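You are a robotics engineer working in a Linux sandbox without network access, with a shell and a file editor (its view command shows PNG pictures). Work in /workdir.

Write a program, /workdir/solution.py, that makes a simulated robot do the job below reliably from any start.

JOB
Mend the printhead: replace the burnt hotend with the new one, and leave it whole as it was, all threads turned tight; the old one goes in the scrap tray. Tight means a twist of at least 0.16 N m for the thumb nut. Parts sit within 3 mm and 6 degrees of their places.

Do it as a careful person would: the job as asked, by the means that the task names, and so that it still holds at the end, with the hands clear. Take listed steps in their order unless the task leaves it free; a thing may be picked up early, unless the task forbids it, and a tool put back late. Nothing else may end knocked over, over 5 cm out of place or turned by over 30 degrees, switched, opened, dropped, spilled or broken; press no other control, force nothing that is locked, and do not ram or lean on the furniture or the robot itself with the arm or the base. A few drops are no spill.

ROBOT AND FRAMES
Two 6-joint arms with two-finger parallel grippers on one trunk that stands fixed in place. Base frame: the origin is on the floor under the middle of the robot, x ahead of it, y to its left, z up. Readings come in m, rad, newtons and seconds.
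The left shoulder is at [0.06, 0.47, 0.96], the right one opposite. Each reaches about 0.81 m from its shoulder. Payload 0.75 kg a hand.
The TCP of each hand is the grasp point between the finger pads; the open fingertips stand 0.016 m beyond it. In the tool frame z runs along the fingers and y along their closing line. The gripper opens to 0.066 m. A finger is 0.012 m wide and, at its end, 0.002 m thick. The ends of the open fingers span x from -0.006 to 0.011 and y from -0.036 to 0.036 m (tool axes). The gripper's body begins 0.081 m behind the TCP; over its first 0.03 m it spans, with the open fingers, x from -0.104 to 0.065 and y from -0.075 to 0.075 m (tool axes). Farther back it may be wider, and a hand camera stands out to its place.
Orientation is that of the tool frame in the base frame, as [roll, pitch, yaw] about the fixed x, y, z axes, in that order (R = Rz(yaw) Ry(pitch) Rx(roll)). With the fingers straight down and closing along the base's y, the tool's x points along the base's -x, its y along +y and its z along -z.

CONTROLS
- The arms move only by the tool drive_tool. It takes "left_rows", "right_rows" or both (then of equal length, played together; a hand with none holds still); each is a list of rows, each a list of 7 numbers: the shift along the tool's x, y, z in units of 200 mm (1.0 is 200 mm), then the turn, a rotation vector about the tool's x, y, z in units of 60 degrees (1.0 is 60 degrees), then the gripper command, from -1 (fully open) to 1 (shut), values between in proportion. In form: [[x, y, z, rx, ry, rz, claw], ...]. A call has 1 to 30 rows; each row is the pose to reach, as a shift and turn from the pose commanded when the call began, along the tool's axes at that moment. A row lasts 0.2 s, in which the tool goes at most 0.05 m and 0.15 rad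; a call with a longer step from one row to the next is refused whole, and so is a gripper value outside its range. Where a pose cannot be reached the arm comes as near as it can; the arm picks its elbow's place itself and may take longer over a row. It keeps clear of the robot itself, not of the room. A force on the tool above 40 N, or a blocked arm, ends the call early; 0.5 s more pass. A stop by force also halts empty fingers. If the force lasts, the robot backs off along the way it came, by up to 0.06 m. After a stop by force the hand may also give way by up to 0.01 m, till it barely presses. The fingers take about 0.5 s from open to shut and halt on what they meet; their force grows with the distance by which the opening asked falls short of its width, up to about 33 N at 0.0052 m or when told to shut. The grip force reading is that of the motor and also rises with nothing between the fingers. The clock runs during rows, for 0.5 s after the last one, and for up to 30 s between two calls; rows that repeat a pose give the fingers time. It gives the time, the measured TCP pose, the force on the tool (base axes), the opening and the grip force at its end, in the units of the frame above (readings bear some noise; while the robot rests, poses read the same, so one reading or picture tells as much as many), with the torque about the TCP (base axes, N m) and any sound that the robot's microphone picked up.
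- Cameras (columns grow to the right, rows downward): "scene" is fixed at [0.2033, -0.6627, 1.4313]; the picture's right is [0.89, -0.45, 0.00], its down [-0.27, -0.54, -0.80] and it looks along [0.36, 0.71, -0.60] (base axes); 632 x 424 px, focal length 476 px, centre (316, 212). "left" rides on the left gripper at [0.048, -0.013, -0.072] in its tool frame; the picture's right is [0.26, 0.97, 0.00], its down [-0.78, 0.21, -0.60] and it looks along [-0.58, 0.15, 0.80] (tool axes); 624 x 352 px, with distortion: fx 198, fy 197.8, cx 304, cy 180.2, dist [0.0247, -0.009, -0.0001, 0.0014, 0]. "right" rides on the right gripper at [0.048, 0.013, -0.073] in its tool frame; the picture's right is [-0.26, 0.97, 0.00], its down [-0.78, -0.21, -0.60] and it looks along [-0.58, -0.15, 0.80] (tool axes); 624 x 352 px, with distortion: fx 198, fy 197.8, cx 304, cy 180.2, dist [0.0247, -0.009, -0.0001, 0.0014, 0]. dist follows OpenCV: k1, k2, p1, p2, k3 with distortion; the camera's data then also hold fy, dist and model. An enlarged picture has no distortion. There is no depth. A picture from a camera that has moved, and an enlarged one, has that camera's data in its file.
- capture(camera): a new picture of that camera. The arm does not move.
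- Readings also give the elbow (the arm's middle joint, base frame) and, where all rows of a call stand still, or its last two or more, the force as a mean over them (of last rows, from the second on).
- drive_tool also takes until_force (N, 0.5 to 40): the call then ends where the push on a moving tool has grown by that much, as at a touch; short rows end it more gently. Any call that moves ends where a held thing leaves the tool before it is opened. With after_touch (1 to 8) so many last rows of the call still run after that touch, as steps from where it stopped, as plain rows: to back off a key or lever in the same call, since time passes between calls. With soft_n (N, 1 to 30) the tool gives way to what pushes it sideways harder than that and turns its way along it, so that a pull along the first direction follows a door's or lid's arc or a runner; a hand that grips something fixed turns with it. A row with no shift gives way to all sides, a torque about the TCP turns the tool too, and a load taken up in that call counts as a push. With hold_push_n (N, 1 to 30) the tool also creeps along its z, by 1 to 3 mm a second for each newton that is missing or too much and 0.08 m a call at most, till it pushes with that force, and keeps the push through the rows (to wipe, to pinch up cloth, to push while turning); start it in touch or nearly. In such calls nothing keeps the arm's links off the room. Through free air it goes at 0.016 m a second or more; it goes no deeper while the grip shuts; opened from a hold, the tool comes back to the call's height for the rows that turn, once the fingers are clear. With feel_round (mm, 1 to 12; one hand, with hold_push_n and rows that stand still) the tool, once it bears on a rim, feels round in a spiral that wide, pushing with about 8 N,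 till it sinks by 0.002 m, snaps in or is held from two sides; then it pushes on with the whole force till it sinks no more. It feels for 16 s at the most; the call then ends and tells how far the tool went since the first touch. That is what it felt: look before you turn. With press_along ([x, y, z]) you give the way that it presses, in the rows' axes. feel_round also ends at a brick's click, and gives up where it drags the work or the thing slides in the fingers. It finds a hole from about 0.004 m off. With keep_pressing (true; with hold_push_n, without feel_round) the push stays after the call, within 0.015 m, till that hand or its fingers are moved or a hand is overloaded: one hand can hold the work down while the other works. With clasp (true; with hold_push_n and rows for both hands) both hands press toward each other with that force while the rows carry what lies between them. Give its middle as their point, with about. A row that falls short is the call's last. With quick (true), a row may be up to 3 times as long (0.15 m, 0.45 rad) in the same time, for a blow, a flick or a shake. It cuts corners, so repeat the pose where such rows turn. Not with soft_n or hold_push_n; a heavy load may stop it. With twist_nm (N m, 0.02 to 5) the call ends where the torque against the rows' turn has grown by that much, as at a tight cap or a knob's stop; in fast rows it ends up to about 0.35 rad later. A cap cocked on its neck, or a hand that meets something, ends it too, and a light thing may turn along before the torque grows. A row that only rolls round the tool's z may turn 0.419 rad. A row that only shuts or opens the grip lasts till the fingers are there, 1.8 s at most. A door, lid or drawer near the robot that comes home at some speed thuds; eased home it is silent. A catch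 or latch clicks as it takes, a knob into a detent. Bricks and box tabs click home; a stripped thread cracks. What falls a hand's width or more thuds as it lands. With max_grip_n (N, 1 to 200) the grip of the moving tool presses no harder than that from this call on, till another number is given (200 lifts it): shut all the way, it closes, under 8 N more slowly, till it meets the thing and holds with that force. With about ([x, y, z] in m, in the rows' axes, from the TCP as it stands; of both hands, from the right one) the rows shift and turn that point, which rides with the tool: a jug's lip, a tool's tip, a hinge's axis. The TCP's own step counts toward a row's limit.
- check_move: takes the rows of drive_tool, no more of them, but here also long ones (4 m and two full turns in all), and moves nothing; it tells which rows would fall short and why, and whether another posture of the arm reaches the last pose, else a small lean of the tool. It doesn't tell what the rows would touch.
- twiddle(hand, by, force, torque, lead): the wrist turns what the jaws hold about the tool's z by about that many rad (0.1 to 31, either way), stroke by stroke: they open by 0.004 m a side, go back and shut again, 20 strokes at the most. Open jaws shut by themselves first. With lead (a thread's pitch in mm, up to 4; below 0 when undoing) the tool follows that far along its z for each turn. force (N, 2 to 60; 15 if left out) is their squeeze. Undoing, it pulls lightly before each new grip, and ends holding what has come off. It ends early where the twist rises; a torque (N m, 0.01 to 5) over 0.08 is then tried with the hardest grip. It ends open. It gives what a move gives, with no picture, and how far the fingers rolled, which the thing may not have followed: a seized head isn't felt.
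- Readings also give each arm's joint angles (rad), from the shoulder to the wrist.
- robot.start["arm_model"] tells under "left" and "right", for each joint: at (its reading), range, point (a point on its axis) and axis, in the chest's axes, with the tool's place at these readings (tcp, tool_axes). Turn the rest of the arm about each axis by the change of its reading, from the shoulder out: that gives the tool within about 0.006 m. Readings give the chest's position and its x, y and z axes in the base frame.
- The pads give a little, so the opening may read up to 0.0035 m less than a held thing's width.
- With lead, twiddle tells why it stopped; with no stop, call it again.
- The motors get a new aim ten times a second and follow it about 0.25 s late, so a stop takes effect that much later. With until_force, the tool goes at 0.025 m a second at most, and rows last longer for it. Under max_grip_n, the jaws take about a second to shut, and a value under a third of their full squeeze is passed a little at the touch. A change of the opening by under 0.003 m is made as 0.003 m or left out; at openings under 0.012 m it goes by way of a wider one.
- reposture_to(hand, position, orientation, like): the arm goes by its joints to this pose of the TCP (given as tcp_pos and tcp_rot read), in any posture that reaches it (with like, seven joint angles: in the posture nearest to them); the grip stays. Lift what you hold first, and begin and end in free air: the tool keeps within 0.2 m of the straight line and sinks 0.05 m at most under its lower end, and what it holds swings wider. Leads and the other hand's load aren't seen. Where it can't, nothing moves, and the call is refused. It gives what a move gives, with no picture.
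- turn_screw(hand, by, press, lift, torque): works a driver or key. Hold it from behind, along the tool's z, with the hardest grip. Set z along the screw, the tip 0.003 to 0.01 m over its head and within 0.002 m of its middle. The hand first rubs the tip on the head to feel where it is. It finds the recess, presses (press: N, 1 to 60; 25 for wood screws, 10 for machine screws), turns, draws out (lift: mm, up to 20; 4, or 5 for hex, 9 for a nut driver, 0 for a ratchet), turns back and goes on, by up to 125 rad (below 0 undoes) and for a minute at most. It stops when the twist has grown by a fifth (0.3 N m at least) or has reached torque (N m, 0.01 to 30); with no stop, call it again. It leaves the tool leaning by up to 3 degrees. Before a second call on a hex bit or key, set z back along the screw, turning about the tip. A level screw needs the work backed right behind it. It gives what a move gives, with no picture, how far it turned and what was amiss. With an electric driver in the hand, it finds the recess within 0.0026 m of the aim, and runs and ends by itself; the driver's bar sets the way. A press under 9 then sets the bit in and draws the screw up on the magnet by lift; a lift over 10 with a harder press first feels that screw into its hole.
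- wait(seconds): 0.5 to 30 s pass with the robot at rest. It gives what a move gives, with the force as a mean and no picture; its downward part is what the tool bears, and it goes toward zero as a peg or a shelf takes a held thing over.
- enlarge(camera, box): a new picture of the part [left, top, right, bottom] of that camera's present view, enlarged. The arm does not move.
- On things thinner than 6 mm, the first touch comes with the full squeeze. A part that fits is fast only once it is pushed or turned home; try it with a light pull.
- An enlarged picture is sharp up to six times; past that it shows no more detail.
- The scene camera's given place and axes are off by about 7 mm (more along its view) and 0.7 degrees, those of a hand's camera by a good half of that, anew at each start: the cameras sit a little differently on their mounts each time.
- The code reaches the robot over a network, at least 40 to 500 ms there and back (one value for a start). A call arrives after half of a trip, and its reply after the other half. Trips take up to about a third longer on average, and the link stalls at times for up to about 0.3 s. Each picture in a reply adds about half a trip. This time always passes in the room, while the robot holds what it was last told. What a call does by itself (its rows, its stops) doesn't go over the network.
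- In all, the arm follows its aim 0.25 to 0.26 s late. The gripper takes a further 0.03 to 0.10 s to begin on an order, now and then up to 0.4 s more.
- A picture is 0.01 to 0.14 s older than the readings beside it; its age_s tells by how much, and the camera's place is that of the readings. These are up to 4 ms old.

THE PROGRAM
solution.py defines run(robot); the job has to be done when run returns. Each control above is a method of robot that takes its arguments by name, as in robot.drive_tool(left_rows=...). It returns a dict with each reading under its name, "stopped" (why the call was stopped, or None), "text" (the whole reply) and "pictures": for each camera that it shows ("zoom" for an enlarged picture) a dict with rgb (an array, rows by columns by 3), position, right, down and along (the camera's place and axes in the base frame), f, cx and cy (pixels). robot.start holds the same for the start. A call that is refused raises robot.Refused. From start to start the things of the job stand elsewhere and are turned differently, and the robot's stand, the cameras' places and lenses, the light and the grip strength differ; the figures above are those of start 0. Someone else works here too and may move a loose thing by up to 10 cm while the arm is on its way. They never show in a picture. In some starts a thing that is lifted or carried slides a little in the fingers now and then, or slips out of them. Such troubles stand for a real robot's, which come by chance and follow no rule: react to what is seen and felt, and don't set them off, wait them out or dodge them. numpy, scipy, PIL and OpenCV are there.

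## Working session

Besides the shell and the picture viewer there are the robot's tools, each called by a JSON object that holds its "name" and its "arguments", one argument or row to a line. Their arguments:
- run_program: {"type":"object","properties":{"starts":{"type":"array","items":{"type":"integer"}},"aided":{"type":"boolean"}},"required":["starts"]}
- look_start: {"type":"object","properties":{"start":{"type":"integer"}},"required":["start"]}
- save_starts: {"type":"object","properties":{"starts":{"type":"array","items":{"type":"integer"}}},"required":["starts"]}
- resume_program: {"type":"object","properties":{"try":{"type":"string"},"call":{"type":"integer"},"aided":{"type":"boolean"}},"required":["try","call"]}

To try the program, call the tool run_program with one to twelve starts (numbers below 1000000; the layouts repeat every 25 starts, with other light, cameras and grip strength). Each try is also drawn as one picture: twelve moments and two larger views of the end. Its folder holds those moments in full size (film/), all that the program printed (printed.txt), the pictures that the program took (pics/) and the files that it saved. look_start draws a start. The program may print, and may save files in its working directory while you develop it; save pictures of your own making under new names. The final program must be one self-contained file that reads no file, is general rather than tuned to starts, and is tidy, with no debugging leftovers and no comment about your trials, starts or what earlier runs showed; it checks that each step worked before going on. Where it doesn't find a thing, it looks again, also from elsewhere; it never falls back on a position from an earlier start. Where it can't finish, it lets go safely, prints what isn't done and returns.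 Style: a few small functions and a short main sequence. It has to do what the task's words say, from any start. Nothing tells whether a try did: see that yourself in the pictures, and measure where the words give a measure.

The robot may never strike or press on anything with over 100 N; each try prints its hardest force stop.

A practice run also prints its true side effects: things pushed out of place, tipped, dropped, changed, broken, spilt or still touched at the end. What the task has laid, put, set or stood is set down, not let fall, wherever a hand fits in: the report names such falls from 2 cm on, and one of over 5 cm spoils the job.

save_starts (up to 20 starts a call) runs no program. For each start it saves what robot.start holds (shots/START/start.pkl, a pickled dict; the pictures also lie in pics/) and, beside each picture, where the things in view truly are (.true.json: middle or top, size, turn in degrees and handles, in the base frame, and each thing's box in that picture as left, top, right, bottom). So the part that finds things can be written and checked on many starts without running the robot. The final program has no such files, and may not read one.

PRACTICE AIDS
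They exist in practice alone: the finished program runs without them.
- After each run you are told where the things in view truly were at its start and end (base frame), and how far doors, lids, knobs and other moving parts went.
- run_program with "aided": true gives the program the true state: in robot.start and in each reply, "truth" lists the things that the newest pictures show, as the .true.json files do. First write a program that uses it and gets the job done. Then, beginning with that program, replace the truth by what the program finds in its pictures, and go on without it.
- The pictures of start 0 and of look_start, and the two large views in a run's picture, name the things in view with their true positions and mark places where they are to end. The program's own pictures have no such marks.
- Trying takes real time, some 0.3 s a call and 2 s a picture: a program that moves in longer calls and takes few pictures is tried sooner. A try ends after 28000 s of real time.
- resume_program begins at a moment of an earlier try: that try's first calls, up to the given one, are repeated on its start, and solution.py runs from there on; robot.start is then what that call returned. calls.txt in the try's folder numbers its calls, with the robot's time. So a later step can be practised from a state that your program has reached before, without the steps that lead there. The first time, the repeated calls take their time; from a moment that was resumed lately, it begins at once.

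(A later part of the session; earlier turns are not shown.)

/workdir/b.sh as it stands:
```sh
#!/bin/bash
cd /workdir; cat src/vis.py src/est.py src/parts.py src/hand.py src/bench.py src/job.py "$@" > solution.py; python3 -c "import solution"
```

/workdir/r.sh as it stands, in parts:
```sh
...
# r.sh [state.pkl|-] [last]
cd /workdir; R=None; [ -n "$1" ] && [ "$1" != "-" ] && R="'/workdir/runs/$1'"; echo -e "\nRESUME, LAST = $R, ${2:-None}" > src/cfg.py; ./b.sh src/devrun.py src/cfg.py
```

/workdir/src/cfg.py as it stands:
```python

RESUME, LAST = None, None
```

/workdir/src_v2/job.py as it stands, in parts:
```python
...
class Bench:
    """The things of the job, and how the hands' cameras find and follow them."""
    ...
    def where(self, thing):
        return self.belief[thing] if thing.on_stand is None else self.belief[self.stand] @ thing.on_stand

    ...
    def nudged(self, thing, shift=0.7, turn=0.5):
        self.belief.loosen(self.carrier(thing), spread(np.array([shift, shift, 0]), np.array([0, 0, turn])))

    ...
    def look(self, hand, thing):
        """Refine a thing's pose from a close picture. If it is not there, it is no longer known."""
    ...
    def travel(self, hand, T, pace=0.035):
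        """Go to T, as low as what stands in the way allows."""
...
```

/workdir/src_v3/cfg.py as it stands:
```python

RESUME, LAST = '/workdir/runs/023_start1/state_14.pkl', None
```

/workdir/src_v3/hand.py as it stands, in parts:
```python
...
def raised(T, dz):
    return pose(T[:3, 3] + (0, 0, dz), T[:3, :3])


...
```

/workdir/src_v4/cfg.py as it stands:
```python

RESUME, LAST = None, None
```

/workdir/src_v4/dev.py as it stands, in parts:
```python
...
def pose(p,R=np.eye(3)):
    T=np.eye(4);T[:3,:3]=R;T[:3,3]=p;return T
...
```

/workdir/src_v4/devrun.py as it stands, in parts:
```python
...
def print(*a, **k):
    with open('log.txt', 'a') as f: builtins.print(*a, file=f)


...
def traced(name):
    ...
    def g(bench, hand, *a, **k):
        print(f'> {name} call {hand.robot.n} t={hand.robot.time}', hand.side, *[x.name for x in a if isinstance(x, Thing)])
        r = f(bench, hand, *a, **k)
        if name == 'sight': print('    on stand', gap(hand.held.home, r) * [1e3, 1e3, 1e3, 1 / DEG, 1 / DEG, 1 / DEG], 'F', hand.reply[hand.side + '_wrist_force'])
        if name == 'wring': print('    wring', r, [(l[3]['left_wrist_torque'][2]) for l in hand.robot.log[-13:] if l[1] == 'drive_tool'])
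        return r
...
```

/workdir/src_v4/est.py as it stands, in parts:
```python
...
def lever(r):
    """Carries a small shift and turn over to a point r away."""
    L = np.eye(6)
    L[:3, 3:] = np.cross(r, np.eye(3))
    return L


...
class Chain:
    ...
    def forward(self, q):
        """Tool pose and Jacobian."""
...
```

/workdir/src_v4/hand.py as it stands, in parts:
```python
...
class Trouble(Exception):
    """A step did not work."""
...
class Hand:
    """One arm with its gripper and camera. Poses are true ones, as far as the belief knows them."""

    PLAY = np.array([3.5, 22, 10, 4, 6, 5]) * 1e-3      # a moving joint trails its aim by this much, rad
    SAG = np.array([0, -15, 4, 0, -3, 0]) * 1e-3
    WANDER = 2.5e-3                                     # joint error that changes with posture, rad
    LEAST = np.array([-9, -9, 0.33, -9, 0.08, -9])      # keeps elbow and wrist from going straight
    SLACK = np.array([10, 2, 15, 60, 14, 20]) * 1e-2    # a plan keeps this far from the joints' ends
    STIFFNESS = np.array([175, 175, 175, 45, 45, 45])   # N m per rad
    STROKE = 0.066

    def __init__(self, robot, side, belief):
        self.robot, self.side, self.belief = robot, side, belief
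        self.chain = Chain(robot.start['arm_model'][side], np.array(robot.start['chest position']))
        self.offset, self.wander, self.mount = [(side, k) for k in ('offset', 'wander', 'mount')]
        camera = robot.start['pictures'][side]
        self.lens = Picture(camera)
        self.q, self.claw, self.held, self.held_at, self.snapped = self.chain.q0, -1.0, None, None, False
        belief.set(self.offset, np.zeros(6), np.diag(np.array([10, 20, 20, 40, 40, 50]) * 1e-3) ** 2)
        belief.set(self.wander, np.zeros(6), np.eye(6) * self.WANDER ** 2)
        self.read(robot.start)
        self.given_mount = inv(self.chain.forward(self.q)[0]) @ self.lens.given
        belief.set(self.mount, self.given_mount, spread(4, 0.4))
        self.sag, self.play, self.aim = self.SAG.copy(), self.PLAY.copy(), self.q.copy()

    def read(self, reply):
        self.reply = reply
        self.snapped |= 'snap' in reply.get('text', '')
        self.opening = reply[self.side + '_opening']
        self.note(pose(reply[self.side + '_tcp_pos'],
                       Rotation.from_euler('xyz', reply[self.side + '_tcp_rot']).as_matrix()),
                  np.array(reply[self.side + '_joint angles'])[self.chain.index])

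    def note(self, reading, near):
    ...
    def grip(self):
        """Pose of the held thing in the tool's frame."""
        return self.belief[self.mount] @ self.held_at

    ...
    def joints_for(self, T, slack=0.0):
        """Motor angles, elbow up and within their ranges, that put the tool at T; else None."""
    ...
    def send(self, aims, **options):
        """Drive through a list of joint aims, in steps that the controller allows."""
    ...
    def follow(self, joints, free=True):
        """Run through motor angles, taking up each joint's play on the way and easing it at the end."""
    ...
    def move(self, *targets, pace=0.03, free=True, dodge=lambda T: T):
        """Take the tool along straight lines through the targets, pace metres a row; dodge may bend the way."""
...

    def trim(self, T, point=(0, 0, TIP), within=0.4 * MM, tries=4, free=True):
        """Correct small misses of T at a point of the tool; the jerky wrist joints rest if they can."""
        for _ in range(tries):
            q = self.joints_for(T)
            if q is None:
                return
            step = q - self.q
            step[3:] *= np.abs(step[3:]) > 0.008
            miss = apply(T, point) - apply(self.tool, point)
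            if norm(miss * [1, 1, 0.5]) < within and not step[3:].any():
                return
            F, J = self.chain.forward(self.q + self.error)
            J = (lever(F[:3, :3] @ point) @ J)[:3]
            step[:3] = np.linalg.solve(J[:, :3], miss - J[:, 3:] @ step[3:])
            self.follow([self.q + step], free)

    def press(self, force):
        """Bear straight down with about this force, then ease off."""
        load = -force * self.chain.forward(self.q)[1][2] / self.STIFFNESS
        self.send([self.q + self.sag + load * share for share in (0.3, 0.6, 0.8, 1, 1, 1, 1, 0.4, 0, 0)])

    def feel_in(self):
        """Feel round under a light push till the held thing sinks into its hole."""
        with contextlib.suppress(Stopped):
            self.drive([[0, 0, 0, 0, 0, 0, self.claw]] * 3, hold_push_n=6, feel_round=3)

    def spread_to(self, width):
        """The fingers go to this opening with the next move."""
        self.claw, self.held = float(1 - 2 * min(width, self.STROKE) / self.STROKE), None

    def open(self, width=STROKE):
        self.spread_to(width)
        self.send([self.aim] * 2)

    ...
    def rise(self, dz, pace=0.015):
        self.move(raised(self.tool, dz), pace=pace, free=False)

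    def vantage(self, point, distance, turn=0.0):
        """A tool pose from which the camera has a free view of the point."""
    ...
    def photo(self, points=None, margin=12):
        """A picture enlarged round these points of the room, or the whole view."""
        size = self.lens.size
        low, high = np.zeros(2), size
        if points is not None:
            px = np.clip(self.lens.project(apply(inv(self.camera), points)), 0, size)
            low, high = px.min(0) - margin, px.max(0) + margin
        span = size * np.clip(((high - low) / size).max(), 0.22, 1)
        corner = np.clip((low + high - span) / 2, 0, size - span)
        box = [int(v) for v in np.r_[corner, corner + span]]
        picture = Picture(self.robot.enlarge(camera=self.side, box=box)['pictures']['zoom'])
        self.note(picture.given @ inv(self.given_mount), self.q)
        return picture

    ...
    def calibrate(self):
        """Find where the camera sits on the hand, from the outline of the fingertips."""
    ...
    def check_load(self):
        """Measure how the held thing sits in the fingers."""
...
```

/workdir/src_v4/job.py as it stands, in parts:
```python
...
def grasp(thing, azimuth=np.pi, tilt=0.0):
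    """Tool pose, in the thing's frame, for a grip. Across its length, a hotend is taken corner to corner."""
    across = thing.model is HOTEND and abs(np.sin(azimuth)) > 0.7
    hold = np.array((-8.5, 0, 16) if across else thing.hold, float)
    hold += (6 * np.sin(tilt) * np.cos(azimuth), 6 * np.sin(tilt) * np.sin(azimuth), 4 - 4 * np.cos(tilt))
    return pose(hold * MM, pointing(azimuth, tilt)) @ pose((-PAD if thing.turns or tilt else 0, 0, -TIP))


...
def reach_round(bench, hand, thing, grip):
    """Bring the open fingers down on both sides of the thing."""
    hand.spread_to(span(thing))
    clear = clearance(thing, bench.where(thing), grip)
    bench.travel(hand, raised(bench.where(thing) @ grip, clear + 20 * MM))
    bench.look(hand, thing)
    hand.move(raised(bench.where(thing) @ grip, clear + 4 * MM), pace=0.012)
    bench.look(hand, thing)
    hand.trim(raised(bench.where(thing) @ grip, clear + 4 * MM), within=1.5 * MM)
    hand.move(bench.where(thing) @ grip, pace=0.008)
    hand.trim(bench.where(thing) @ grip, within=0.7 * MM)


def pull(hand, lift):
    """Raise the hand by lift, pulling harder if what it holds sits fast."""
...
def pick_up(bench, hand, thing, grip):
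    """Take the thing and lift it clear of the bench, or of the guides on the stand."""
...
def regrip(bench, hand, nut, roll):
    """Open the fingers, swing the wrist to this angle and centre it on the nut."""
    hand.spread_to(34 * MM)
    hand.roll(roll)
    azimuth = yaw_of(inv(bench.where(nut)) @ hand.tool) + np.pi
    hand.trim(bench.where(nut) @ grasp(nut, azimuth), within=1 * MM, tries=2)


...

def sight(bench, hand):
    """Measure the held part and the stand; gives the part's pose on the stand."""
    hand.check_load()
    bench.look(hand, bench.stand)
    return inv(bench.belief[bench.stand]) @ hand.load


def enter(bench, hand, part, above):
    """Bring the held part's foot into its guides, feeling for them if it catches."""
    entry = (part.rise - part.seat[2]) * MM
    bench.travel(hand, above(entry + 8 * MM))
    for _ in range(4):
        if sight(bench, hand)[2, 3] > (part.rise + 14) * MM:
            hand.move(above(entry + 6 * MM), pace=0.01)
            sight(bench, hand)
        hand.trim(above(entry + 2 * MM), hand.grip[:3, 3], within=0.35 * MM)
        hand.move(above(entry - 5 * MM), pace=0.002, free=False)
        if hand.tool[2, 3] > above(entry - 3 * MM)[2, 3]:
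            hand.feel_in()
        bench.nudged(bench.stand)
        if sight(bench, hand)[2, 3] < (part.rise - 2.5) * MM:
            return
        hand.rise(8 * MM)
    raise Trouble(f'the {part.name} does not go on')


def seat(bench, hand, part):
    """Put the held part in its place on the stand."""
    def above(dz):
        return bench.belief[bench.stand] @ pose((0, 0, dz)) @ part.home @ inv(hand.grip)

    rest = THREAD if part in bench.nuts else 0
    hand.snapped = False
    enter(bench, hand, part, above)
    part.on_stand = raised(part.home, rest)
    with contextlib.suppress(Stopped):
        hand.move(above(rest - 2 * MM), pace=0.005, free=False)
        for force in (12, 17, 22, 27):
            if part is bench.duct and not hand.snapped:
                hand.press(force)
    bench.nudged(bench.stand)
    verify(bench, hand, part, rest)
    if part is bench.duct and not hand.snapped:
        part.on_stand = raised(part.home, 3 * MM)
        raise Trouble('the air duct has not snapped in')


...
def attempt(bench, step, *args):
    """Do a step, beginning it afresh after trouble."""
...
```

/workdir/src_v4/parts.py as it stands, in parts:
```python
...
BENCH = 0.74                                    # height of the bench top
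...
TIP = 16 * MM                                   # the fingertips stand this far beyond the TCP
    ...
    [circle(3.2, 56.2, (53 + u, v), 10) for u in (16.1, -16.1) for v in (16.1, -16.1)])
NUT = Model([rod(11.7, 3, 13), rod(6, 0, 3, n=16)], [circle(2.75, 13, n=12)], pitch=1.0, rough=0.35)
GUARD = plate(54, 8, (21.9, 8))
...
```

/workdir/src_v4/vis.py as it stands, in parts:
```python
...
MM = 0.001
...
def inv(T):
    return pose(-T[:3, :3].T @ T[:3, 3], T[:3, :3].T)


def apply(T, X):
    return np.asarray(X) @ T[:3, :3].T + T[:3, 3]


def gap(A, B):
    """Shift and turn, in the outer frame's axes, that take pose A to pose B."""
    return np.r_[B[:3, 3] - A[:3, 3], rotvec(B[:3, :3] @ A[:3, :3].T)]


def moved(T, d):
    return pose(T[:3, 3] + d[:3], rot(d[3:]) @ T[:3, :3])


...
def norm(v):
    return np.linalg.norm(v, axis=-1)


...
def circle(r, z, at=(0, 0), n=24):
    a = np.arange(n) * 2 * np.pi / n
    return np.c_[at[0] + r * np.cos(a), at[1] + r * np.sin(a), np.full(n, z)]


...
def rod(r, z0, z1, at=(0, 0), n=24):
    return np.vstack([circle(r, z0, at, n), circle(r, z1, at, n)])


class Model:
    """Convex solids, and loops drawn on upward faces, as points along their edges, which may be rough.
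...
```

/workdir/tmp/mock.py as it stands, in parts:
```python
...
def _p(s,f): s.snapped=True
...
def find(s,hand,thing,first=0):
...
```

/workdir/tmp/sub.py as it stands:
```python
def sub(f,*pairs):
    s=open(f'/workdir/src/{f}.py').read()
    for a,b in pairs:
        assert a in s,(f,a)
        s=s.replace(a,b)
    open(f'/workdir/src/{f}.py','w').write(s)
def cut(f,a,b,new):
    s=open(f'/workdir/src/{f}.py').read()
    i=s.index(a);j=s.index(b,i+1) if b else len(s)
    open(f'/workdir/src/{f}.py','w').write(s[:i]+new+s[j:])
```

```bash
cd /workdir; cat tmp/sub.py; cat > tmp/e1.py <<'E'
from sub import *
sub('src/parts.py',("NUT = Model([rod(11.7, 3, 13), rod(6, 0, 3, n=16)], [circle(2.75, 13, n=12)], pitch=1.0, rough=0.35)",
 "NUT = Model([rod(12, 3, 13), rod(6, 0, 3, n=16)], [circle(2.75, 13, n=12)], pitch=1.0, rough=0.45)"))
sub('src/hand.py',
("""        self.q, self.claw, self.held, self.held_at, self.snapped = self.chain.q0, -1.0, None, None, False
""","""        self.q, self.claw, self.held, self.held_at, self.snapped = self.chain.q0, -1.0, None, None, False
        self.skew = np.zeros(6)                         # from the tool's pose as read to that in the pictures' data
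"""),
("""        self.note(pose(reply[self.side + '_tcp_pos'],
                       Rotation.from_euler('xyz', reply[self.side + '_tcp_rot']).as_matrix()),
                  np.array(reply[self.side + '_joint angles'])[self.chain.index])
""","""        self.reading = pose(reply[self.side + '_tcp_pos'], Rotation.from_euler('xyz', reply[self.side + '_tcp_rot']).as_matrix())
        self.note(moved(self.reading, self.skew), np.array(reply[self.side + '_joint angles'])[self.chain.index])
"""),
("""        self.note(picture.given @ inv(self.given_mount), self.q)
""","""        tool = picture.given @ inv(self.given_mount)
        self.skew += 0.35 * (gap(self.reading, tool) - self.skew)
        self.note(tool, self.q)
"""))
cut('src/hand.py',"    def trim(self","    def press(self",'''    def steps_to(self, T, point):
        """Joint steps that take a point of the tool to where it is in T, and how each joint shifts that point.

        The jerky wrist joints rest if they can."""
        q = self.joints_for(T)
        step = np.zeros(6) if q is None else q - self.q
        step[3:] *= np.abs(step[3:]) > (0.015, 0.02, 0.007)
        F, J = self.chain.forward(self.q + self.error)
        J = (lever(F[:3, :3] @ point) @ J)[:3]
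        step[:3] = np.linalg.solve(J[:, :3], apply(T, point) - apply(F, point) - J[:, 3:] @ step[3:])
        return step, J

    def trim(self, T, within, tries=4):
        """Correct small misses of T at the fingertips."""
        for _ in range(tries):
            step, J = self.steps_to(T, (0, 0, TIP))
            if norm(J @ step * [1, 1, 0.5]) > within or step[3:].any():
                self.follow([self.q + step])

    def line_up(self, T, point):
        """Hover so that a dip of the shoulder joint alone takes a point of the tool to where it is in T."""
        for count in range(9):
            step, J = self.steps_to(T, point)
            step[1] = 0 if self.HOVER / 2 < step[1] < 2 * self.HOVER else step[1] - self.HOVER
            sideways = norm((J - np.outer(J[:, 1], J[2] / J[2, 1])).T) * np.abs(step)
            if norm(sideways) < (0.35 + 0.03 * count) * MM and not step[1] and not step[3:].any():
                return
            step[:3] *= (sideways[:3] > 0.2 * MM) | (np.arange(3) == 1)
            self.follow([self.q + step])

    def dip(self, T, point, depth):
        """Lower the point this far below its place in T, by the shoulder joint alone; gives how deep it got."""
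        step, J = self.steps_to(T, point)
        rest, down = self.aim, np.eye(6)[1]
        start = self.q[1] + self.sag[1] + self.play[1] - rest[1]
        self.send([rest + down * (start + (step[1] - depth / J[2, 1]) * t) for t in (0, 0.35, 0.7, 1, 1)])
        return (apply(T, point) - apply(self.tool, point))[2]

''')
cut('src/hand.py',"    def feel_in(self","    def spread_to(self",'')
sub('src/hand.py',("    STROKE = 0.066\n","    HOVER = 0.01                                        # rad of the shoulder joint, about 5 mm\n    STROKE = 0.066\n"))
sub('src/job.py',
("hand.trim(raised(bench.where(thing) @ grip, clear + 4 * MM), within=1.5 * MM)","hand.trim(raised(bench.where(thing) @ grip, clear + 4 * MM), 1.5 * MM)"),
("hand.trim(bench.where(thing) @ grip, within=0.7 * MM)","hand.trim(bench.where(thing) @ grip, 0.7 * MM)"),
("hand.trim(bench.where(nut) @ grasp(nut, azimuth), within=1 * MM, tries=2)","hand.trim(bench.where(nut) @ grasp(nut, azimuth), 1 * MM, tries=2)"))
cut('src/job.py',"def enter(bench","def seat(bench",'''def enter(bench, hand, part, above):
    """Bring the held part's foot into its guides; if it catches on them, lift it and aim anew."""
    entry = (part.rise - part.seat[2]) * MM
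    bench.travel(hand, above(entry + 8 * MM))
    miss = sight(bench, hand)
    for _ in range(12):
        if not entry + 3 * MM < miss[2] < entry + 14 * MM or norm(miss[:2]) > 5 * MM:
            hand.rise(max(entry + 5 * MM - miss[2], 0))
            hand.move(above(entry + 6 * MM), pace=0.01)
            sight(bench, hand)
        hand.line_up(above(entry), hand.grip[:3, 3])
        hand.dip(above(entry), hand.grip[:3, 3], 7 * MM)
        bench.nudged(bench.stand, 0.4, 0.3)
        miss = sight(bench, hand)
        if miss[2] < entry - 2 * MM and norm(miss[:2]) < 2.2 * MM:
            return
    raise Trouble(f'the {part.name} does not go on')


''')
cut('src/job.py',"def sight(bench","def enter(bench",'''def sight(bench, hand):
    """Measure the held part and the stand; gives how far the part is from its seat."""
    hand.check_load()
    bench.look(hand, bench.stand)
    return (inv(bench.belief[bench.stand] @ hand.held.home) @ hand.load)[:3, 3]


''')
sub('src/devrun.py',("print('    on stand', gap(hand.held.home, r) *","print('    on stand', gap(hand.held.home, inv(bench.belief[bench.stand]) @ hand.load) *"))
E
cd /workdir; PYTHONPATH=tmp python3 tmp/e1.py
cat >> src/devrun.py <<'E'


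_dip = Hand.dip
def _d(self, T, point, depth):
    def land():
        step, J = self.steps_to(T, point); m = apply(self.tool, point) - apply(T, point)
        return (m - J[:, 1] * m[2] / J[2, 1])[:2] * 1e3, m * 1e3
    a = land(); q0 = self.q.copy(); r = _dip(self, T, point, depth); b = land()
    print('  dip', self.robot.n, self.held.name, 'before', a[0], 'h', round(a[1][2], 1), 'after', b[0], b[1], 'dq', ((self.q - q0) * 1e3).round(1), 'excess', round((self.aim - self.q - self.sag - self.play)[1] * 1e3))
    return r
Hand.dip = _d
E
cat > src/x14.py <<'E'


def drill(bench, hand, part, n):
    def above(dz):
        return bench.belief[bench.stand] @ pose((0, 0, dz)) @ part.home @ inv(hand.grip)
    for k in range(n):
        print('> drill', k, hand.robot.n)
        enter(bench, hand, part, above)
        pull(hand, 14 * MM)
        hand.move(raised(hand.tool, 0.02) @ pose(np.random.uniform(-0.03, 0.03, 3) * (1, 1, 0)))


def main(robot):
    bench = Bench(robot); hand = bench.left
    bench.travel(hand, hand.vantage(np.r_[0.56, 0.52, BENCH], 0.28)); hand.calibrate()
    bench.find(hand, bench.stand)
    for turn in (-0.8, 1.2):
        bench.travel(hand, hand.vantage(apply(bench.belief[bench.stand], (0, 0, 0.04)), 0.22, turn)); bench.look(hand, bench.stand)
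    attempt(bench, take_off, bench.nuts[0])
    pick_up(bench, hand, bench.nuts[1], grasp(bench.nuts[1]))
    drill(bench, hand, bench.nuts[1], 6)
    attempt(bench, take_off, bench.nuts[1])
    pick_up(bench, hand, bench.guard, grasp(bench.guard))
    drill(bench, hand, bench.guard, 5)
    seat(bench, hand, bench.guard)
    builtins.print('DONE', robot.n, robot.time)
E
./b.sh src/devrun.py src/cfg.py src/x14.py; cat tmp/mock.py | head -80
```

```text
def sub(f,*pairs):
    s=open(f'/workdir/src/{f}.py').read()
    for a,b in pairs:
        assert a in s,(f,a)
        s=s.replace(a,b)
    open(f'/workdir/src/{f}.py','w').write(s)
def cut(f,a,b,new):
    s=open(f'/workdir/src/{f}.py').read()
    i=s.index(a);j=s.index(b,i+1) if b else len(s)
    open(f'/workdir/src/{f}.py','w').write(s[:i]+new+s[j:])
"kinematic mock: perfect arms, truth instead of pictures"
import sys,pickle,json,glob,time
sys.path.insert(0,'/workdir/tmp')
from sf import S
globals().update({k:v for k,v in S.__dict__.items() if not k.startswith('__')})
def layout(n):
    out={}
    for f in glob.glob(f'/workdir/shots/{n}/pics/*.true.json'):
        j=json.load(open(f)); j=j['things'] if isinstance(j,dict) and 'things' in j else j
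        for t in j: out[t['name']]=t
    return out
class Mock:
    def __init__(s,n):
        s.start=pickle.load(open(f'/workdir/shots/{n}/start.pkl','rb')); s.r=dict(s.start,text='',stopped=None); s.t=0; s.calls=0; s.hands={}; s.width=0;s.log=[]
    def drive_tool(s,left_rows=None,right_rows=None,**k):
        side='left' if left_rows else 'right'; rows=left_rows or right_rows; h=s.hands[side]
        assert len(rows)<=30
        q=h.aim.copy(); T=h.chain.forward(q)[0]
        ja=np.zeros(7); ja[h.chain.index]=q
        s.r=dict(s.r); s.r[side+'_tcp_pos']=T[:3,3]; s.r[side+'_tcp_rot']=Rotation.from_matrix(T[:3,:3]).as_euler('xyz'); s.r[side+'_joint angles']=ja
        s.r[side+'_opening']=max(s.width,(1-rows[-1][6])/2*0.066); s.t+=0.7+0.2*len(rows); s.calls+=1; s.r['time']=s.t
        return s.r
Hand.SAG=np.zeros(6); Hand.PLAY=np.zeros(6)+1e-6
def setup(n):
    m=Mock(n); b=Bench(m); m.hands=dict(left=b.left,right=b.right)
    t=layout(n)
    return m,b,t
Bench.look=lambda *a:None
Hand.check_load=lambda *a:True
Hand.grips=lambda *a:True
Hand.calibrate=lambda *a:True
Bench.inspect=lambda s,h,pic,p,near,cov:near
Hand.feel_in=lambda s:None
def _p(s,f): s.snapped=True
Hand.press=_p
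S.wring=lambda *a:True
S.do_up=lambda *a:None
def find(s,hand,thing,first=0):
    if thing not in s.belief.value:
        g=t[{'stand':'print head stand'}.get(thing.name,thing.name)]
        if thing is s.stand: s.note(thing,planar(*g['centre'][:2],BENCH,g['yaw']*DEG)@pose((-.01,0,0)),1,1)
        elif thing is s.tray: s.note(thing,planar(*g.get('centre',g.get('top'))[:2],MAT_TOP,g['yaw']*DEG),1,1)
        else: s.note(thing,planar(*g['centre'][:2],MAT_TOP,(g['yaw']-180)*DEG)@pose((.007,0,0)),1,1)
    T=hand.vantage(np.r_[s.belief[thing][:2,3],BENCH],.32)
    if T is not None: s.travel(hand,T)
    thing.known=True
Bench.find=find
_pu=S.pick_up
def pu(b,h,th,grip):
    if th.model is HOTEND and th.on_stand is None:
        z=grip[:3,2];note.append(f"{(b.where(th)[:2,3]*100).round()} {h.side[0]} tilt {np.arccos(-z[2])/DEG:.0f} az {(np.arctan2(-grip[0,1],grip[1,1])/DEG+180)%360:.0f}")
    _pu(b,h,th,grip)
S.pick_up=pu
if __name__=='__main__':
  for n in map(int,sys.argv[1:]) if sys.argv[1:] else range(25):
    m,b,t=setup(n); t0=time.time();note=[]
    if any(k not in t for k in('print head stand','print head board','new hotend','scrap tray')): print(n,'no truth'); continue
    g=t['print head board'];b.mat.rim=(apply(planar(*g['centre'],g['yaw']*DEG),outline(540,300,1,0,n=2)*MM)[:,:2]/MM).astype(np.float32)
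    try:
        for step,*a in plan(b):
            step(b,*a)
            if step is take_off: note.append(tuple((b.where(a[0])[:2,3]*100).round().astype(int).tolist()))
        print(n,np.round(b.where(b.stand)[:2,3],2),*note,round(m.t),m.calls,round(time.time()-t0,1))
    except Trouble as e: print(n,np.round(b.where(b.stand)[:2,3],2),*note,'TROUBLE',e,step.__name__,[x.name for x in a])Traceback (most recent call last):
  File "/workdir/tmp/e1.py", line 2, in <module>
    sub('src/parts.py',("NUT = Model([rod(11.7, 3, 13), rod(6, 0, 3, n=16)], [circle(2.75, 13, n=12)], pitch=1.0, rough=0.35)",
    ~~~^^^^^^^^^^^^^^^^^^^^^^^^^^^^^^^^^^^^^^^^^^^^^^^^^^^^^^^^^^^^^^^^^^^^^^^^^^^^^^^^^^^^^^^^^^^^^^^^^^^^^^^^^^^^^^^^^^^^^^^^
     "NUT = Model([rod(12, 3, 13), rod(6, 0, 3, n=16)], [circle(2.75, 13, n=12)], pitch=1.0, rough=0.45)"))
     ^^^^^^^^^^^^^^^^^^^^^^^^^^^^^^^^^^^^^^^^^^^^^^^^^^^^^^^^^^^^^^^^^^^^^^^^^^^^^^^^^^^^^^^^^^^^^^^^^^^^^^
  File "/workdir/tmp/sub.py", line 2, in sub
    s=open(f'/workdir/src/{f}.py').read()
      ~~~~^^^^^^^^^^^^^^^^^^^^^^^^
FileNotFoundError: [Errno 2] No such file or directory: '/workdir/src/src/parts.py.py'
Traceback (most recent call last):
  File "<string>", line 1, in <module>
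    import solution
  File "/workdir/solution.py", line 1664, in <module>
    _dip = Hand.dip
           ^^^^^^^^
AttributeError: type object 'Hand' has no attribute 'dip'
```

```bash
cd /workdir; sed -i "s#'src/\([a-z]*\)\.py'#'\1'#g" tmp/e1.py; python3 - <<'E'
s=open('/workdir/tmp/e1.py').read()
s=s.replace("""        if not entry + 3 * MM < miss[2] < entry + 14 * MM or norm(miss[:2]) > 5 * MM:
            hand.rise(max(entry + 5 * MM - miss[2], 0))
            hand.move(above(entry + 6 * MM), pace=0.01)
""","""        if not entry - 2 * MM < miss[2] < entry + 14 * MM or norm(miss[:2]) > 5 * MM:
            hand.move(raised(hand.tool, max(entry + 6 * MM - miss[2], 0)), above(entry + 6 * MM), pace=0.008)
""")
open('/workdir/tmp/e1.py','w').write(s)
E
PYTHONPATH=tmp python3 tmp/e1.py; sed -i 's/^Hand.feel_in.*//' tmp/mock.py; python3 tmp/mock.py 0 7; ./b.sh src/devrun.py src/cfg.py src/x14.py
```

```text
0 [0.48 0.37] (43, 49) (49, 48) (59, 38) (45, 23) (48, 55) (56, 47) (48, 6) [48.  6.] r tilt 25 az 0 [66.  5.] l tilt 45 az 244 [51.  8.] l tilt 0 az 0 TROUBLE the new hotend does not go on put_on ['new hotend']
7 [0.58 0.32] (47, 37) (47, 32) (51, 43) (45, 24) (61, 44) (54, 48) (49, 6) [49.  6.] r tilt 30 az 0 [67.  9.] l tilt 35 az 240 [54. 12.] l tilt 0 az 0 TROUBLE the new hotend does not go on put_on ['new hotend']
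```

```bash
cd /workdir; python3 - <<'E'
s=open('/workdir/tmp/mock.py').read()
s=s.replace("def _p(s,f)","Hand.dip=lambda s,T,p,d:s.move(raised(T,-4*MM))\ndef _p(s,f)")
open('/workdir/tmp/mock.py','w').write(s)
E
python3 tmp/mock.py 0 7
```

```text
0 [0.48 0.37] (43, 49) (49, 48) (59, 38) (45, 23) (48, 55) (56, 47) (48, 6) [48.  6.] r tilt 25 az 0 [66.  5.] l tilt 45 az 244 [51.  8.] l tilt 0 az 0 510 213 7.5
7 [0.58 0.32] (47, 37) (47, 32) (51, 43) (45, 24) (61, 44) (54, 48) (49, 6) [49.  6.] r tilt 30 az 0 [67.  9.] l tilt 35 az 240 [54. 12.] l tilt 0 az 0 502 212 7.5
```

{"name": "run_program", "arguments": {
  "starts": [6,7,9,10],
  "aided": true
}}

```text
start 6: the program ran to its end; ended at 328 s after 171 calls; force stops 0; side effects: none; picture: runs/027_start6/film.png
truly, at the start (base frame, m): print head stand middle [0.501, 0.302, 0.782], turned -84.0 degrees; new hotend middle [0.653, 0.049, 0.76], turned 92.0 degrees; clamp plate middle [0.5, 0.312, 0.788], turned -84.0 degrees; heat sink fan middle [0.5, 0.312, 0.799], turned -84.0 degrees; fan guard middle [0.5, 0.312, 0.811], turned -84.0 degrees; air duct middle [0.495, 0.35, 0.776], turned -84.0 degrees; thumb nut middle [0.522, 0.294, 0.821], turned -84.0 degrees; thumb nut middle [0.478, 0.329, 0.821], turned -84.0 degrees; scrap tray top [0.651, -0.333, 0.752], turned -90.0 degrees; print head board middle [0.582, -0.138, 0.744], turned -90.0 degrees
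truly, at the end (base frame, m): print head stand middle [0.474, 0.341, 0.787], turned -86.0 degrees; new hotend middle [0.653, 0.049, 0.76], turned 92.0 degrees; clamp plate middle [0.473, 0.35, 0.794], turned -86.0 degrees; heat sink fan middle [0.473, 0.349, 0.805], turned -86.0 degrees; fan guard middle [0.473, 0.348, 0.816], turned -86.0 degrees; air duct middle [0.471, 0.39, 0.784], turned -86.0 degrees; thumb nut middle [0.45, 0.422, 0.747], turned -48.0 degrees; thumb nut middle [0.512, 0.437, 0.75], turned -61.0 degrees; burnt hotend middle [0.472, 0.358, 0.778], turned -86.0 degrees; scrap tray top [0.651, -0.333, 0.752], turned -90.0 degrees; print head board middle [0.582, -0.138, 0.744], turned -90.0 degrees
CRASH 171 Trouble('the stand is not where it was')

start 7: the program ran to its end; ended at 394 s after 199 calls; force stops 0; side effects: none; picture: runs/027_start7/film.png
truly, at the start (base frame, m): print head stand middle [0.578, 0.309, 0.782], turned -109.0 degrees; new hotend middle [0.667, 0.101, 0.76], turned 92.0 degrees; clamp plate middle [0.581, 0.319, 0.788], turned -109.0 degrees; heat sink fan middle [0.581, 0.319, 0.799], turned -109.0 degrees; fan guard middle [0.581, 0.319, 0.811], turned -109.0 degrees; air duct middle [0.594, 0.356, 0.776], turned -109.0 degrees; thumb nut middle [0.594, 0.293, 0.821], turned -109.0 degrees; thumb nut middle [0.569, 0.344, 0.821], turned -109.0 degrees; scrap tray top [0.665, -0.281, 0.752], turned -90.0 degrees; print head board middle [0.596, -0.086, 0.744], turned -90.0 degrees
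truly, at the end (base frame, m): print head stand middle [0.635, 0.313, 0.782], turned -85.0 degrees; new hotend middle [0.667, 0.101, 0.76], turned 92.0 degrees; clamp plate middle [0.634, 0.323, 0.788], turned -84.0 degrees; heat sink fan middle [0.634, 0.323, 0.799], turned -84.0 degrees; fan guard middle [0.634, 0.322, 0.811], turned -84.0 degrees; air duct middle [0.63, 0.361, 0.776], turned -85.0 degrees; thumb nut middle [0.468, 0.358, 0.746], turned -119.0 degrees; thumb nut middle [0.467, 0.308, 0.746], turned -141.0 degrees; burnt hotend middle [0.633, 0.329, 0.772], turned 98.0 degrees; scrap tray top [0.665, -0.281, 0.752], turned -90.0 degrees; print head board middle [0.596, -0.086, 0.744], turned -90.0 degrees; drop off tray middle [0.958, 0.52, 0.77], turned -90.0 degrees
CRASH 199 Trouble('the stand is not where it was')

start 9: the program ran to its end; ended at 639 s after 358 calls; force stops 0; side effects: none; picture: runs/027_start9/film.png
truly, at the start (base frame, m): print head stand middle [0.507, 0.298, 0.782], turned -127.0 degrees; new hotend middle [0.664, 0.068, 0.76], turned 91.0 degrees; clamp plate middle [0.513, 0.306, 0.788], turned -127.0 degrees; heat sink fan middle [0.513, 0.306, 0.799], turned -127.0 degrees; fan guard middle [0.513, 0.306, 0.811], turned -127.0 degrees; air duct middle [0.537, 0.337, 0.776], turned -127.0 degrees; thumb nut middle [0.517, 0.278, 0.821], turned -127.0 degrees; thumb nut middle [0.509, 0.334, 0.821], turned -127.0 degrees; scrap tray top [0.661, -0.314, 0.752], turned -90.0 degrees; print head board middle [0.592, -0.118, 0.744], turned -90.0 degrees
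truly, at the end (base frame, m): print head stand middle [0.524, 0.314, 0.782], turned -131.0 degrees; new hotend middle [0.664, 0.068, 0.76], turned 91.0 degrees; clamp plate middle [0.53, 0.322, 0.788], turned -131.0 degrees; heat sink fan middle [0.53, 0.322, 0.799], turned -131.0 degrees; fan guard middle [0.531, 0.322, 0.811], turned -131.0 degrees; air duct middle [0.556, 0.351, 0.776], turned -131.0 degrees; thumb nut middle [0.436, 0.397, 0.746], turned 157.0 degrees; thumb nut middle [0.487, 0.417, 0.746], turned -147.0 degrees; burnt hotend middle [0.534, 0.327, 0.772], turned 52.0 degrees; scrap tray top [0.661, -0.314, 0.752], turned -90.0 degrees; print head board middle [0.592, -0.118, 0.744], turned -90.0 degrees
DONE 358 638.5

start 10: the program ran to its end; ended at 565 s after 384 calls; force stops 0; side effects: none; picture: runs/027_start10/film.png
truly, at the start (base frame, m): print head stand middle [0.533, 0.273, 0.782], turned -91.0 degrees; new hotend middle [0.643, 0.034, 0.76], turned 93.0 degrees; clamp plate middle [0.533, 0.283, 0.788], turned -91.0 degrees; heat sink fan middle [0.533, 0.283, 0.799], turned -91.0 degrees; fan guard middle [0.533, 0.283, 0.811], turned -91.0 degrees; air duct middle [0.534, 0.322, 0.776], turned -91.0 degrees; thumb nut middle [0.552, 0.263, 0.821], turned -91.0 degrees; thumb nut middle [0.513, 0.304, 0.821], turned -91.0 degrees; scrap tray top [0.652, -0.348, 0.752], turned -89.0 degrees; print head board middle [0.577, -0.155, 0.744], turned -89.0 degrees
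truly, at the end (base frame, m): print head stand middle [0.529, 0.276, 0.782], turned -90.0 degrees; new hotend middle [0.643, 0.034, 0.76], turned 93.0 degrees; clamp plate middle [0.528, 0.286, 0.788], turned -90.0 degrees; heat sink fan middle [0.528, 0.286, 0.799], turned -90.0 degrees; fan guard middle [0.529, 0.286, 0.811], turned -90.0 degrees; air duct middle [0.529, 0.325, 0.776], turned -90.0 degrees; thumb nut middle [0.438, 0.39, 0.746], turned -72.0 degrees; thumb nut middle [0.427, 0.312, 0.746], turned -63.0 degrees; burnt hotend middle [0.528, 0.293, 0.772], turned 93.0 degrees; scrap tray top [0.652, -0.348, 0.752], turned -89.0 degrees; print head board middle [0.577, -0.155, 0.744], turned -89.0 degrees
DONE 384 565.0
```

```bash
cd /workdir; for s in 6 7 9 10; do echo "--- $s"; grep -E "drill|dip|on stand|  #" runs/027_start$s/log.txt | sed 's/  */ /g' | awk '/on stand/{printf " ->%s %s %s %s\n",$3,$4,$5,$6;next} /drill/{printf "D ";next} {printf "%s",$0}' | cut -c1-190; done
```

```text
--- 6
D  ->[-1.4 0.62 18.09 -0.03
 dip 86 thumb nut before [0.02 0.13] h 7.5 after [ 1.11 -0.6 ] [-0.57 -0.07 -5.37] dq [ 1.2 29.7 0.6 -0.6 -6.7 1.7] excess 4 ->[ 0.1 -0.1 4.39
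D  ->[ 0.32 2.53 17.3
 dip 96 thumb nut before [0.29 0.01] h 5.3 after [ 0.7 -0.54] [-1.04 0.01 -5.55] dq [-1.8 26. -0.2 6.3 -2.3 -6.8] excess 2 ->[-0.17 -0.57 4.11 -0.78
D  ->[-0.64 1.54 17.66 0.06
 dip 106 thumb nut before [ 0.16 -0.37] h 2.9 after [ 0.08 -0.39] [-1.82 0.22 -6.03] dq [ 0.4 22. -1. -0.7 1.7 -0.3] excess 1 ->[-0.43 -0.72 3.79 -0.74
D  ->[ 1.47 2.46 17.91
 dip 120 thumb nut before [-0.35 -0.23] h 4.3 after [1.16 0.17] [-0.39 0.68 -4.91] dq [-1.6 23.6 -2.8 -0.8 -2. -1. ] excess 4 ->[-0.5 -0.14 5.15 -0.48
D  ->[-1.43 1.76 19.45 0.05
 dip 134 thumb nut before [ 0.04 -0.52] h 6.6 after [1.38 0.03] [-0.13 0.53 -4.79] dq [-2.3 27.1 0.3 0.1 -5.4 -3.3] excess 5 ->[-0.65 -0.08 4.95 -0.38
D  ->[-0.61 1.44 20.08 0.26
 dip 150 thumb nut before [ 0.21 -0.5 ] h 4.4 after [ 1.8 -0.15] [-0.08 0.48 -5.92] dq [ 0.4 23.3 2.3 -5.3 -9.2 3.6] excess 3 ->[-0.31 0.32 3.9 0.07
--- 7
D  ->[ 1.39 0.58 20.26
 dip 100 thumb nut before [0.44 0.01] h 3.2 after [ 1.01 -0.08] [-0.37 0.3 -5.28] dq [ 0.2 17.3 -1.8 -0.9 -0.5 2.3] excess 1 ->[-0.34 -0.19 3.75 -0.95
D  ->[-2.29 2.83 17.05 0.55
 dip 110 thumb nut before [-0.09 -0.23] h 7.4 after [ 0.46 -0.06] [-0.11 0.1 -2.24] dq [-0.3 20.9 -4.1 -0.7 2.2 -0.2] excess 7 ->[-0.12 0.15 7.91 -0.7
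D  ->[-0.02 2.5 21.8 0.47
 dip 123 thumb nut before [ 0.09 -0.27] h 5.8 after [0.59 0.29] [-0.96 0.72 -5.94] dq [-0.5 19.4 5.9 -1.9 -8.4 -0.7] excess 5 ->[-0.46 -0.61 3.5 -0.16
D  ->[-0.85 1.57 18.43 0.23
 dip 134 thumb nut before [ 0.41 -0.11] h 9.8 after [ 0.94 -0.16] [ 0.53 -0.05 -1.63] dq [ 1.3 21.9 0.5 -3.6 -3.5 1.7] excess 9 ->[-0.38 0.77 8.24 -0.63
 dip 146 thumb nut before [ 0.4 -0.69] h 8.2 after [ 0.67 -0.67] [ 0.2 -0.54 -1.83] dq [-0.1 19.4 0.2 -0.2 -1.6 -0. ] excess 8 ->[ 0.4 0.62 8.19
 dip 157 thumb nut before [-0.27 -0.42] h 6.1 after [0.52 0.36] [-1.19 0.84 -6.52] dq [-0.9 24.6 0. -2.4 -2.5 -0.6] excess 1 ->[-0.65 -0.74 3.35 -1.02
D  ->[-1.5 -0.3 19.39 0.03
 dip 170 thumb nut before [-0.16 -0.27] h 9.8 after [0.9 0.31] [-0.94 0.84 -6.96] dq [-0.3 35.6 -5.8 -3.2 2.5 1.7] excess -3 ->[-0.51 -0.77 3.45 -0.98
D  ->[-0.82 0.6 18.07 -0.05
 dip 187 thumb nut before [-0.5 -0.29] h 6.5 after [0.14 0.44] [-1.72 0.98 -7.06] dq [-0.1 27. -0.7 -3.9 -1. 1.1] excess 0 ->[-0.7 -0.95 3.3 -0.93
--- 9
 # 22 ['stopped in row 5 (left hand): the held thing left the tool; the commanded pose is now the measured one']D  ->[ 1.07 -1.55 17.96
 dip 118 thumb nut before [ 0.32 -0.45] h 7.9 after [ 1.06 -0.48] [-0.73 0.07 -6.24] dq [ 1.5 30.9 -2. -4.6 -0.7 5.4] excess 0 ->[ 0.03 -0.02 3.71
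D  ->[ 0.24 1.79 19.78
 dip 128 thumb nut before [-0.04 0.04] h 6.0 after [ 0.47 -0.12] [-0.87 0.3 -4.7 ] dq [ 0.1 25.5 -4.5 -0.1 3.3 0.3] excess 2 ->[-0.19 -0.49 4.95 -0.58
D  ->[-1.33 1.67 19.12 0.08
 dip 142 thumb nut before [0.39 0.18] h 5.7 after [ 0.43 -0.09] [-0.84 0.31 -4.46] dq [ 0.5 21.8 0.2 0. -0.9 0.8] excess 5 ->[-0.12 -0.61 5.5 -0.51
D  ->[ 0.04 2.21 19.82
 dip 153 thumb nut before [ 0.18 -0.24] h 7.3 after [ 1.26 -0.04] [-0.69 0.59 -6.78] dq [ 0.3 32. -3.1 -3.4 -0.4 0.5] excess -2 ->[-0.56 -0.27 3.32 -0.7
D  ->[-1.78 2.09 18.19 0.48
 dip 170 thumb nut before [-1.29 1.41] h 3.6 after [-0.29 0.8 ] [-1.83 1.31 -5.39] dq [ 1.3 21.5 -3.1 -1.8 -1. 2.7] excess 5 ->[-0.61 -0.99 4.33 -0.71
D  ->[28.49 -3.08 22.05 0.13
 ->[ 1.42 0.78 17.41
 dip 189 thumb nut before [-0.46 -0. ] h 5.9 after [-0.16 -0.3 ] [-0.79 -0.14 -2.29] dq [-0. 17.7 -1.3 1.1 -0.1 -0.4] excess 10 ->[ 0.65 -0.35 7.25
D  ->[ 0.31 1.2 25.17
 dip 224 fan guard before [-0.47 -0.33] h 7.9 after [-0.2 -0.43] [-0.54 -0.32 -1.29] dq [ 0.1 19. -0.8 -0.1 -0.7 1.8] excess 12 ->[ 0.47 -0.15 16.67
 dip 236 fan guard before [ 0.01 -0.28] h 6.0 after [ 0.82 -0.63] [-0.6 -0.2 -5.17] dq [ 0.3 25.7 -5.6 -0.2 2.9 -2.9] excess 0 ->[ 0.22 -0.17 12.13
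D  ->[ 1.97 0.68 26.71
 dip 248 fan guard before [-0.05 -0.29] h 4.5 after [ 0.09 -0.38] [-0.33 -0.26 -1.57] dq [ 0.2 13.3 -1.8 -0.2 1.5 0.1] excess 10 ->[ 0.36 -0.02 16.75
 dip 258 fan guard before [0.11 0.51] h 7.2 after [0.5 0.05] [ 0.14 0.15 -1.33] dq [ 0.7 17.6 -0.4 -0.1 -2. 0.4] excess 11 ->[-0.15 -0.32 16.9 0.04
 dip 267 fan guard before [-0.15 0.36] h 7.3 after [-0.32 0.15] [-0.54 0.21 -0.86] dq [ 0.5 17.1 -0.9 -0. 1.2 0.1] excess 13 ->[ 0.3 -0.24 17.07
 dip 275 fan guard before [-0.1 0.25] h 8.2 after [-0.23 0.24] [-0.46 0.3 -0.87] dq [-0.3 16.3 3.9 1. -4.6 0.8] excess 15 ->[-0.02 -0.34 17.14 0.25
 dip 281 fan guard before [-0.4 0.03] h 6.4 after [-0.74 0.16] [-0.98 0.23 -0.91] dq [-0.4 14.3 0.9 0.9 0.4 0.8] excess 14 ->[ 0.63 -0.98 17.49
 dip 289 fan guard before [-0.12 0.06] h 7.4 after [-0.23 -0.25] [-0.48 -0.18 -0.96] dq [ 0.8 17.4 -0.8 -0.2 0.8 0.2] excess 12 ->[ 0.14 -0.24 16.76
 dip 294 fan guard before [-0.16 -0.26] h 3.7 after [ 0.07 -0.2 ] [-0.3 -0.09 -1.39] dq [-0.6 11. -1.2 0.9 0.5 -1.4] excess 11 ->[ 0.2 -0.23 16.76
 dip 298 fan guard before [ 0.05 -0.2 ] h 5.7 after [0.24 0.07] [-0.08 0.17 -1.21] dq [-0.7 16.2 -3.7 0.1 4. 0.8] excess 9 ->[ 0.04 -0.3 14.42
D  ->[ 1.14 -2.24 24.57
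 dip 308 fan guard before [ 0.12 -0.01] h 4.6 after [ 0.58 -0.35] [-0.46 -0.05 -3.84] dq [ 0.9 17.3 -0.2 -1.3 -2.3 0.7] excess 6 ->[ 0.35 -0.15 14.43
D  ->[-1.79 2.93 29.38 0.41
 dip 325 fan guard before [-0.72 -0.25] h 6.4 after [ 0.81 -0.65] [-0.52 -0.27 -4.86] dq [ 1.1 25. -3.9 -3. -2.5 -1.6] excess 4 ->[ 0.22 -0.17 12.88
D  ->[-0.34 2.48 29.43 0.25
 dip 337 fan guard before [ 0.35 -0.29] h 6.9 after [ 1.44 -0.51] [-0.32 0. -6.36] dq [-0.4 26.5 0.8 0.6 -6.1 -3.9] excess 1 ->[ 0.06 -0.34 11.44
 ->[ 0.28 -1.7 28.13
 dip 352 fan guard before [ 0.31 -0.36] h 7.9 after [ 1.59 -1.14] [-0.15 -0.65 -6.25] dq [ 0.1 28.5 0.4 1.8 -7.2 -5.1] excess 1 ->[ 0.32 0.01 11.36
--- 10
D  ->[ 0.97 0.51 17.59
 dip 105 thumb nut before [-0.15 0.43] h 8.0 after [ 1.4 -0.25] [-0.07 0.28 -5.39] dq [ 0.6 27.9 -0.5 -1. -7.2 -0.8] excess 3 ->[ 0.01 -0.16 4.5
D  ->[ 0.77 -0.68 15.83
 dip 122 thumb nut before [0.53 0.61] h 5.8 after [1. 0.22] [-0.77 0.85 -6.44] dq [-0.1 26. -1. 1.3 -1.2 -2.9] excess 0 ->[-0.45 -0.08 3.63 -0.61
D  ->[-0.34 3.09 19.14 0.51
 dip 134 thumb nut before [ 0.1 -0.34] h 8.5 after [0.11 0.1 ] [-0.39 0.28 -1.91] dq [ 0.2 25.6 -7. -2.6 8.6 1.4] excess 6 ->[-0.05 -0.02 7.64 -0.9
D  ->[ 1.77 2.32 18.26
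 dip 151 thumb nut before [-1.66 1.69] h 3.8 after [0.81 0.47] [-1.06 1.15 -6.77] dq [ 1.5 22.3 -0.3 -1.9 -11.9 -0.7] excess 4 ->[-0.67 -0.44 3.49 -0.43
D  ->[-0.08 2.11 21.24 0.44
 dip 167 thumb nut before [0.15 0.45] h 5.6 after [0.59 0.08] [-1.12 0.7 -6.22] dq [-0. 25.9 -2.3 1.1 0.4 -0.4] excess 0 ->[-0.59 -0.48 3.55 -0.29
D  ->[-0.27 1.32 15.33 0.23
 dip 179 thumb nut before [-0.1 -0.33] h 8.4 after [0.2 0.29] [-0.96 0.72 -4.29] dq [-0.3 23.9 4.6 -2.8 -6.3 -0.5] excess 8 ->[-0.41 -0.96 5.48 -0.95
D  ->[-0.58 -0.51 25.76 -0.06
 dip 211 fan guard before [0.18 0.05] h 7.5 after [0.47 0.47] [-0.76 0.93 -4.78] dq [-0.4 21.3 5.3 -1.4 -7. 2.3] excess 7 ->[-0.46 -0.74 13.05 -0.46
D  ->[-0.46 -0.81 26.04 -0.12
 dip 220 fan guard before [-0.18 0.22] h 6.9 after [0.34 0.3 ] [-0.57 0.65 -3.55] dq [ 0. 21.6 -1.6 -1.4 -0.3 0.8] excess 6 ->[-0.47 -0.49 13.98 -0.38
D  ->[ 0.17 0.63 27.96
 dip 230 fan guard before [-0.22 0.27] h 3.5 after [1.53 0.05] [ 0.07 0.6 -5.62] dq [-1.1 18.1 -0.1 0.7 -7.6 -0.2] excess 3 ->[-0.48 -0.43 12.2 -0.13
D  ->[-1.56 1.12 29.1 -0.13
 dip 247 fan guard before [-0.54 0.33] h 6.8 after [-0.9 0.68] [-1.03 0.73 -0.52] dq [-0.4 14.9 -1. -0. 3.2 -0.1] excess 13 ->[-0.36 -0.83 17.35 -0.7
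 dip 256 fan guard before [ 0.01 -0.11] h 9.6 after [0.45 0.29] [-0.07 0.49 -2.07] dq [-0.4 21. 3.7 -1.6 -5.9 2.6] excess 11 ->[-0.49 -0.37 15.97 -0.57
D  ->[-2.87 -2.1 27.33 -0.49
 dip 272 fan guard before [-0.34 -0.17] h 4.9 after [0.09 0.36] [-0.15 0.45 -0.97] dq [-1.7 12.2 -1.1 1.1 0.3 0. ] excess 12 ->[-0.17 -0.48 16.93 -0.71
 dip 281 fan guard before [0.22 0.43] h 9.2 after [-0.16 0.44] [-0.48 0.56 -1.26] dq [ 0.2 19.4 2.3 0.1 -1.5 2.2] excess 12 ->[-0.48 -0.5 16.89 -0.59
 dip 288 fan guard before [-0.29 0.35] h 4.9 after [-0.09 0.38] [-0.34 0.48 -1.02] dq [-0.9 13.6 -3.3 1.8 2.9 -1.5] excess 11 ->[-0.34 -0.36 16.23 -0.91
 dip 293 fan guard before [ 0.08 -0.08] h 4.3 after [-0.42 0.2 ] [-0.79 0.34 -1.44] dq [ 0.5 10.9 0.8 -1.5 1.6 1.2] excess 11 ->[-0.1 -0.64 16.83 -0.22
 dip 302 fan guard before [-0.06 -0.27] h 7.0 after [-0.23 -0.01] [-0.61 0.14 -1.52] dq [ 0. 16.6 0.3 -0.9 0.6 0.5] excess 11 ->[-0.17 -0.47 16.66 -0.89
 dip 307 fan guard before [0.03 0.4 ] h 4.8 after [-0.16 0.5 ] [-0.48 0.62 -1.29] dq [-0.2 9.5 4.5 0.4 -4.5 -0.3] excess 14 ->[-0.61 -0.64 17.05 -0.42
 dip 317 fan guard before [-0.38 0.32] h 5.7 after [-0.06 0.27] [-0.32 0.37 -1.03] dq [-0.6 13.1 0.5 1.1 -2.2 -1.8] excess 13 ->[-0.35 -0.46 16.82 -0.45
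 dip 329 fan guard before [-1.28 1.64] h 6.7 after [-0.43 1.14] [-0.58 1.2 -0.58] dq [ 0. 14.9 -1. 0.8 -3.5 1. ] excess 16 ->[-1.44 -0.71 17.35 0.21
 dip 341 fan guard before [-0.66 -0.53] h 5.8 after [-0.05 0.28] [-0.39 0.41 -1.34] dq [-2.5 13.8 0.6 1.5 -2.2 -2.6] excess 12 ->[-0.42 -0.24 16.81 -0.04
 dip 353 fan guard before [-0.67 0.87] h 7.3 after [0.23 0.45] [-0.16 0.61 -1.58] dq [ 0.3 17.7 -0.4 -0.4 -4.3 2.8] excess 12 ->[-0.3 -0.32 16.27 -0.7
 dip 362 fan guard before [-0.09 0.16] h 6.7 after [0.11 0.44] [-0.17 0.55 -1.11] dq [-0.8 15.4 -0.1 0.4 -0.4 -0.7] excess 12 ->[-0.42 -0.35 16.68 -0.41
 dip 366 fan guard before [-0.06 0.11] h 4.0 after [ 0.97 -0.44] [-0.26 0.03 -4.8 ] dq [ 0.1 19.4 -3.9 0.3 -0.7 0.4] excess 2 ->[-0.27 -0.25 13.29 -0.74
 ->[-0.2 1.92 28.27 0.52
 dip 378 fan guard before [0.38 0.15] h 7.9 after [0.38 0.24] [-0.47 0.57 -3.35] dq [-0.9 21.9 0.3 2. -0.5 -1.2] excess 7 ->[-0.3 -0.24 14.35 -0.41
```

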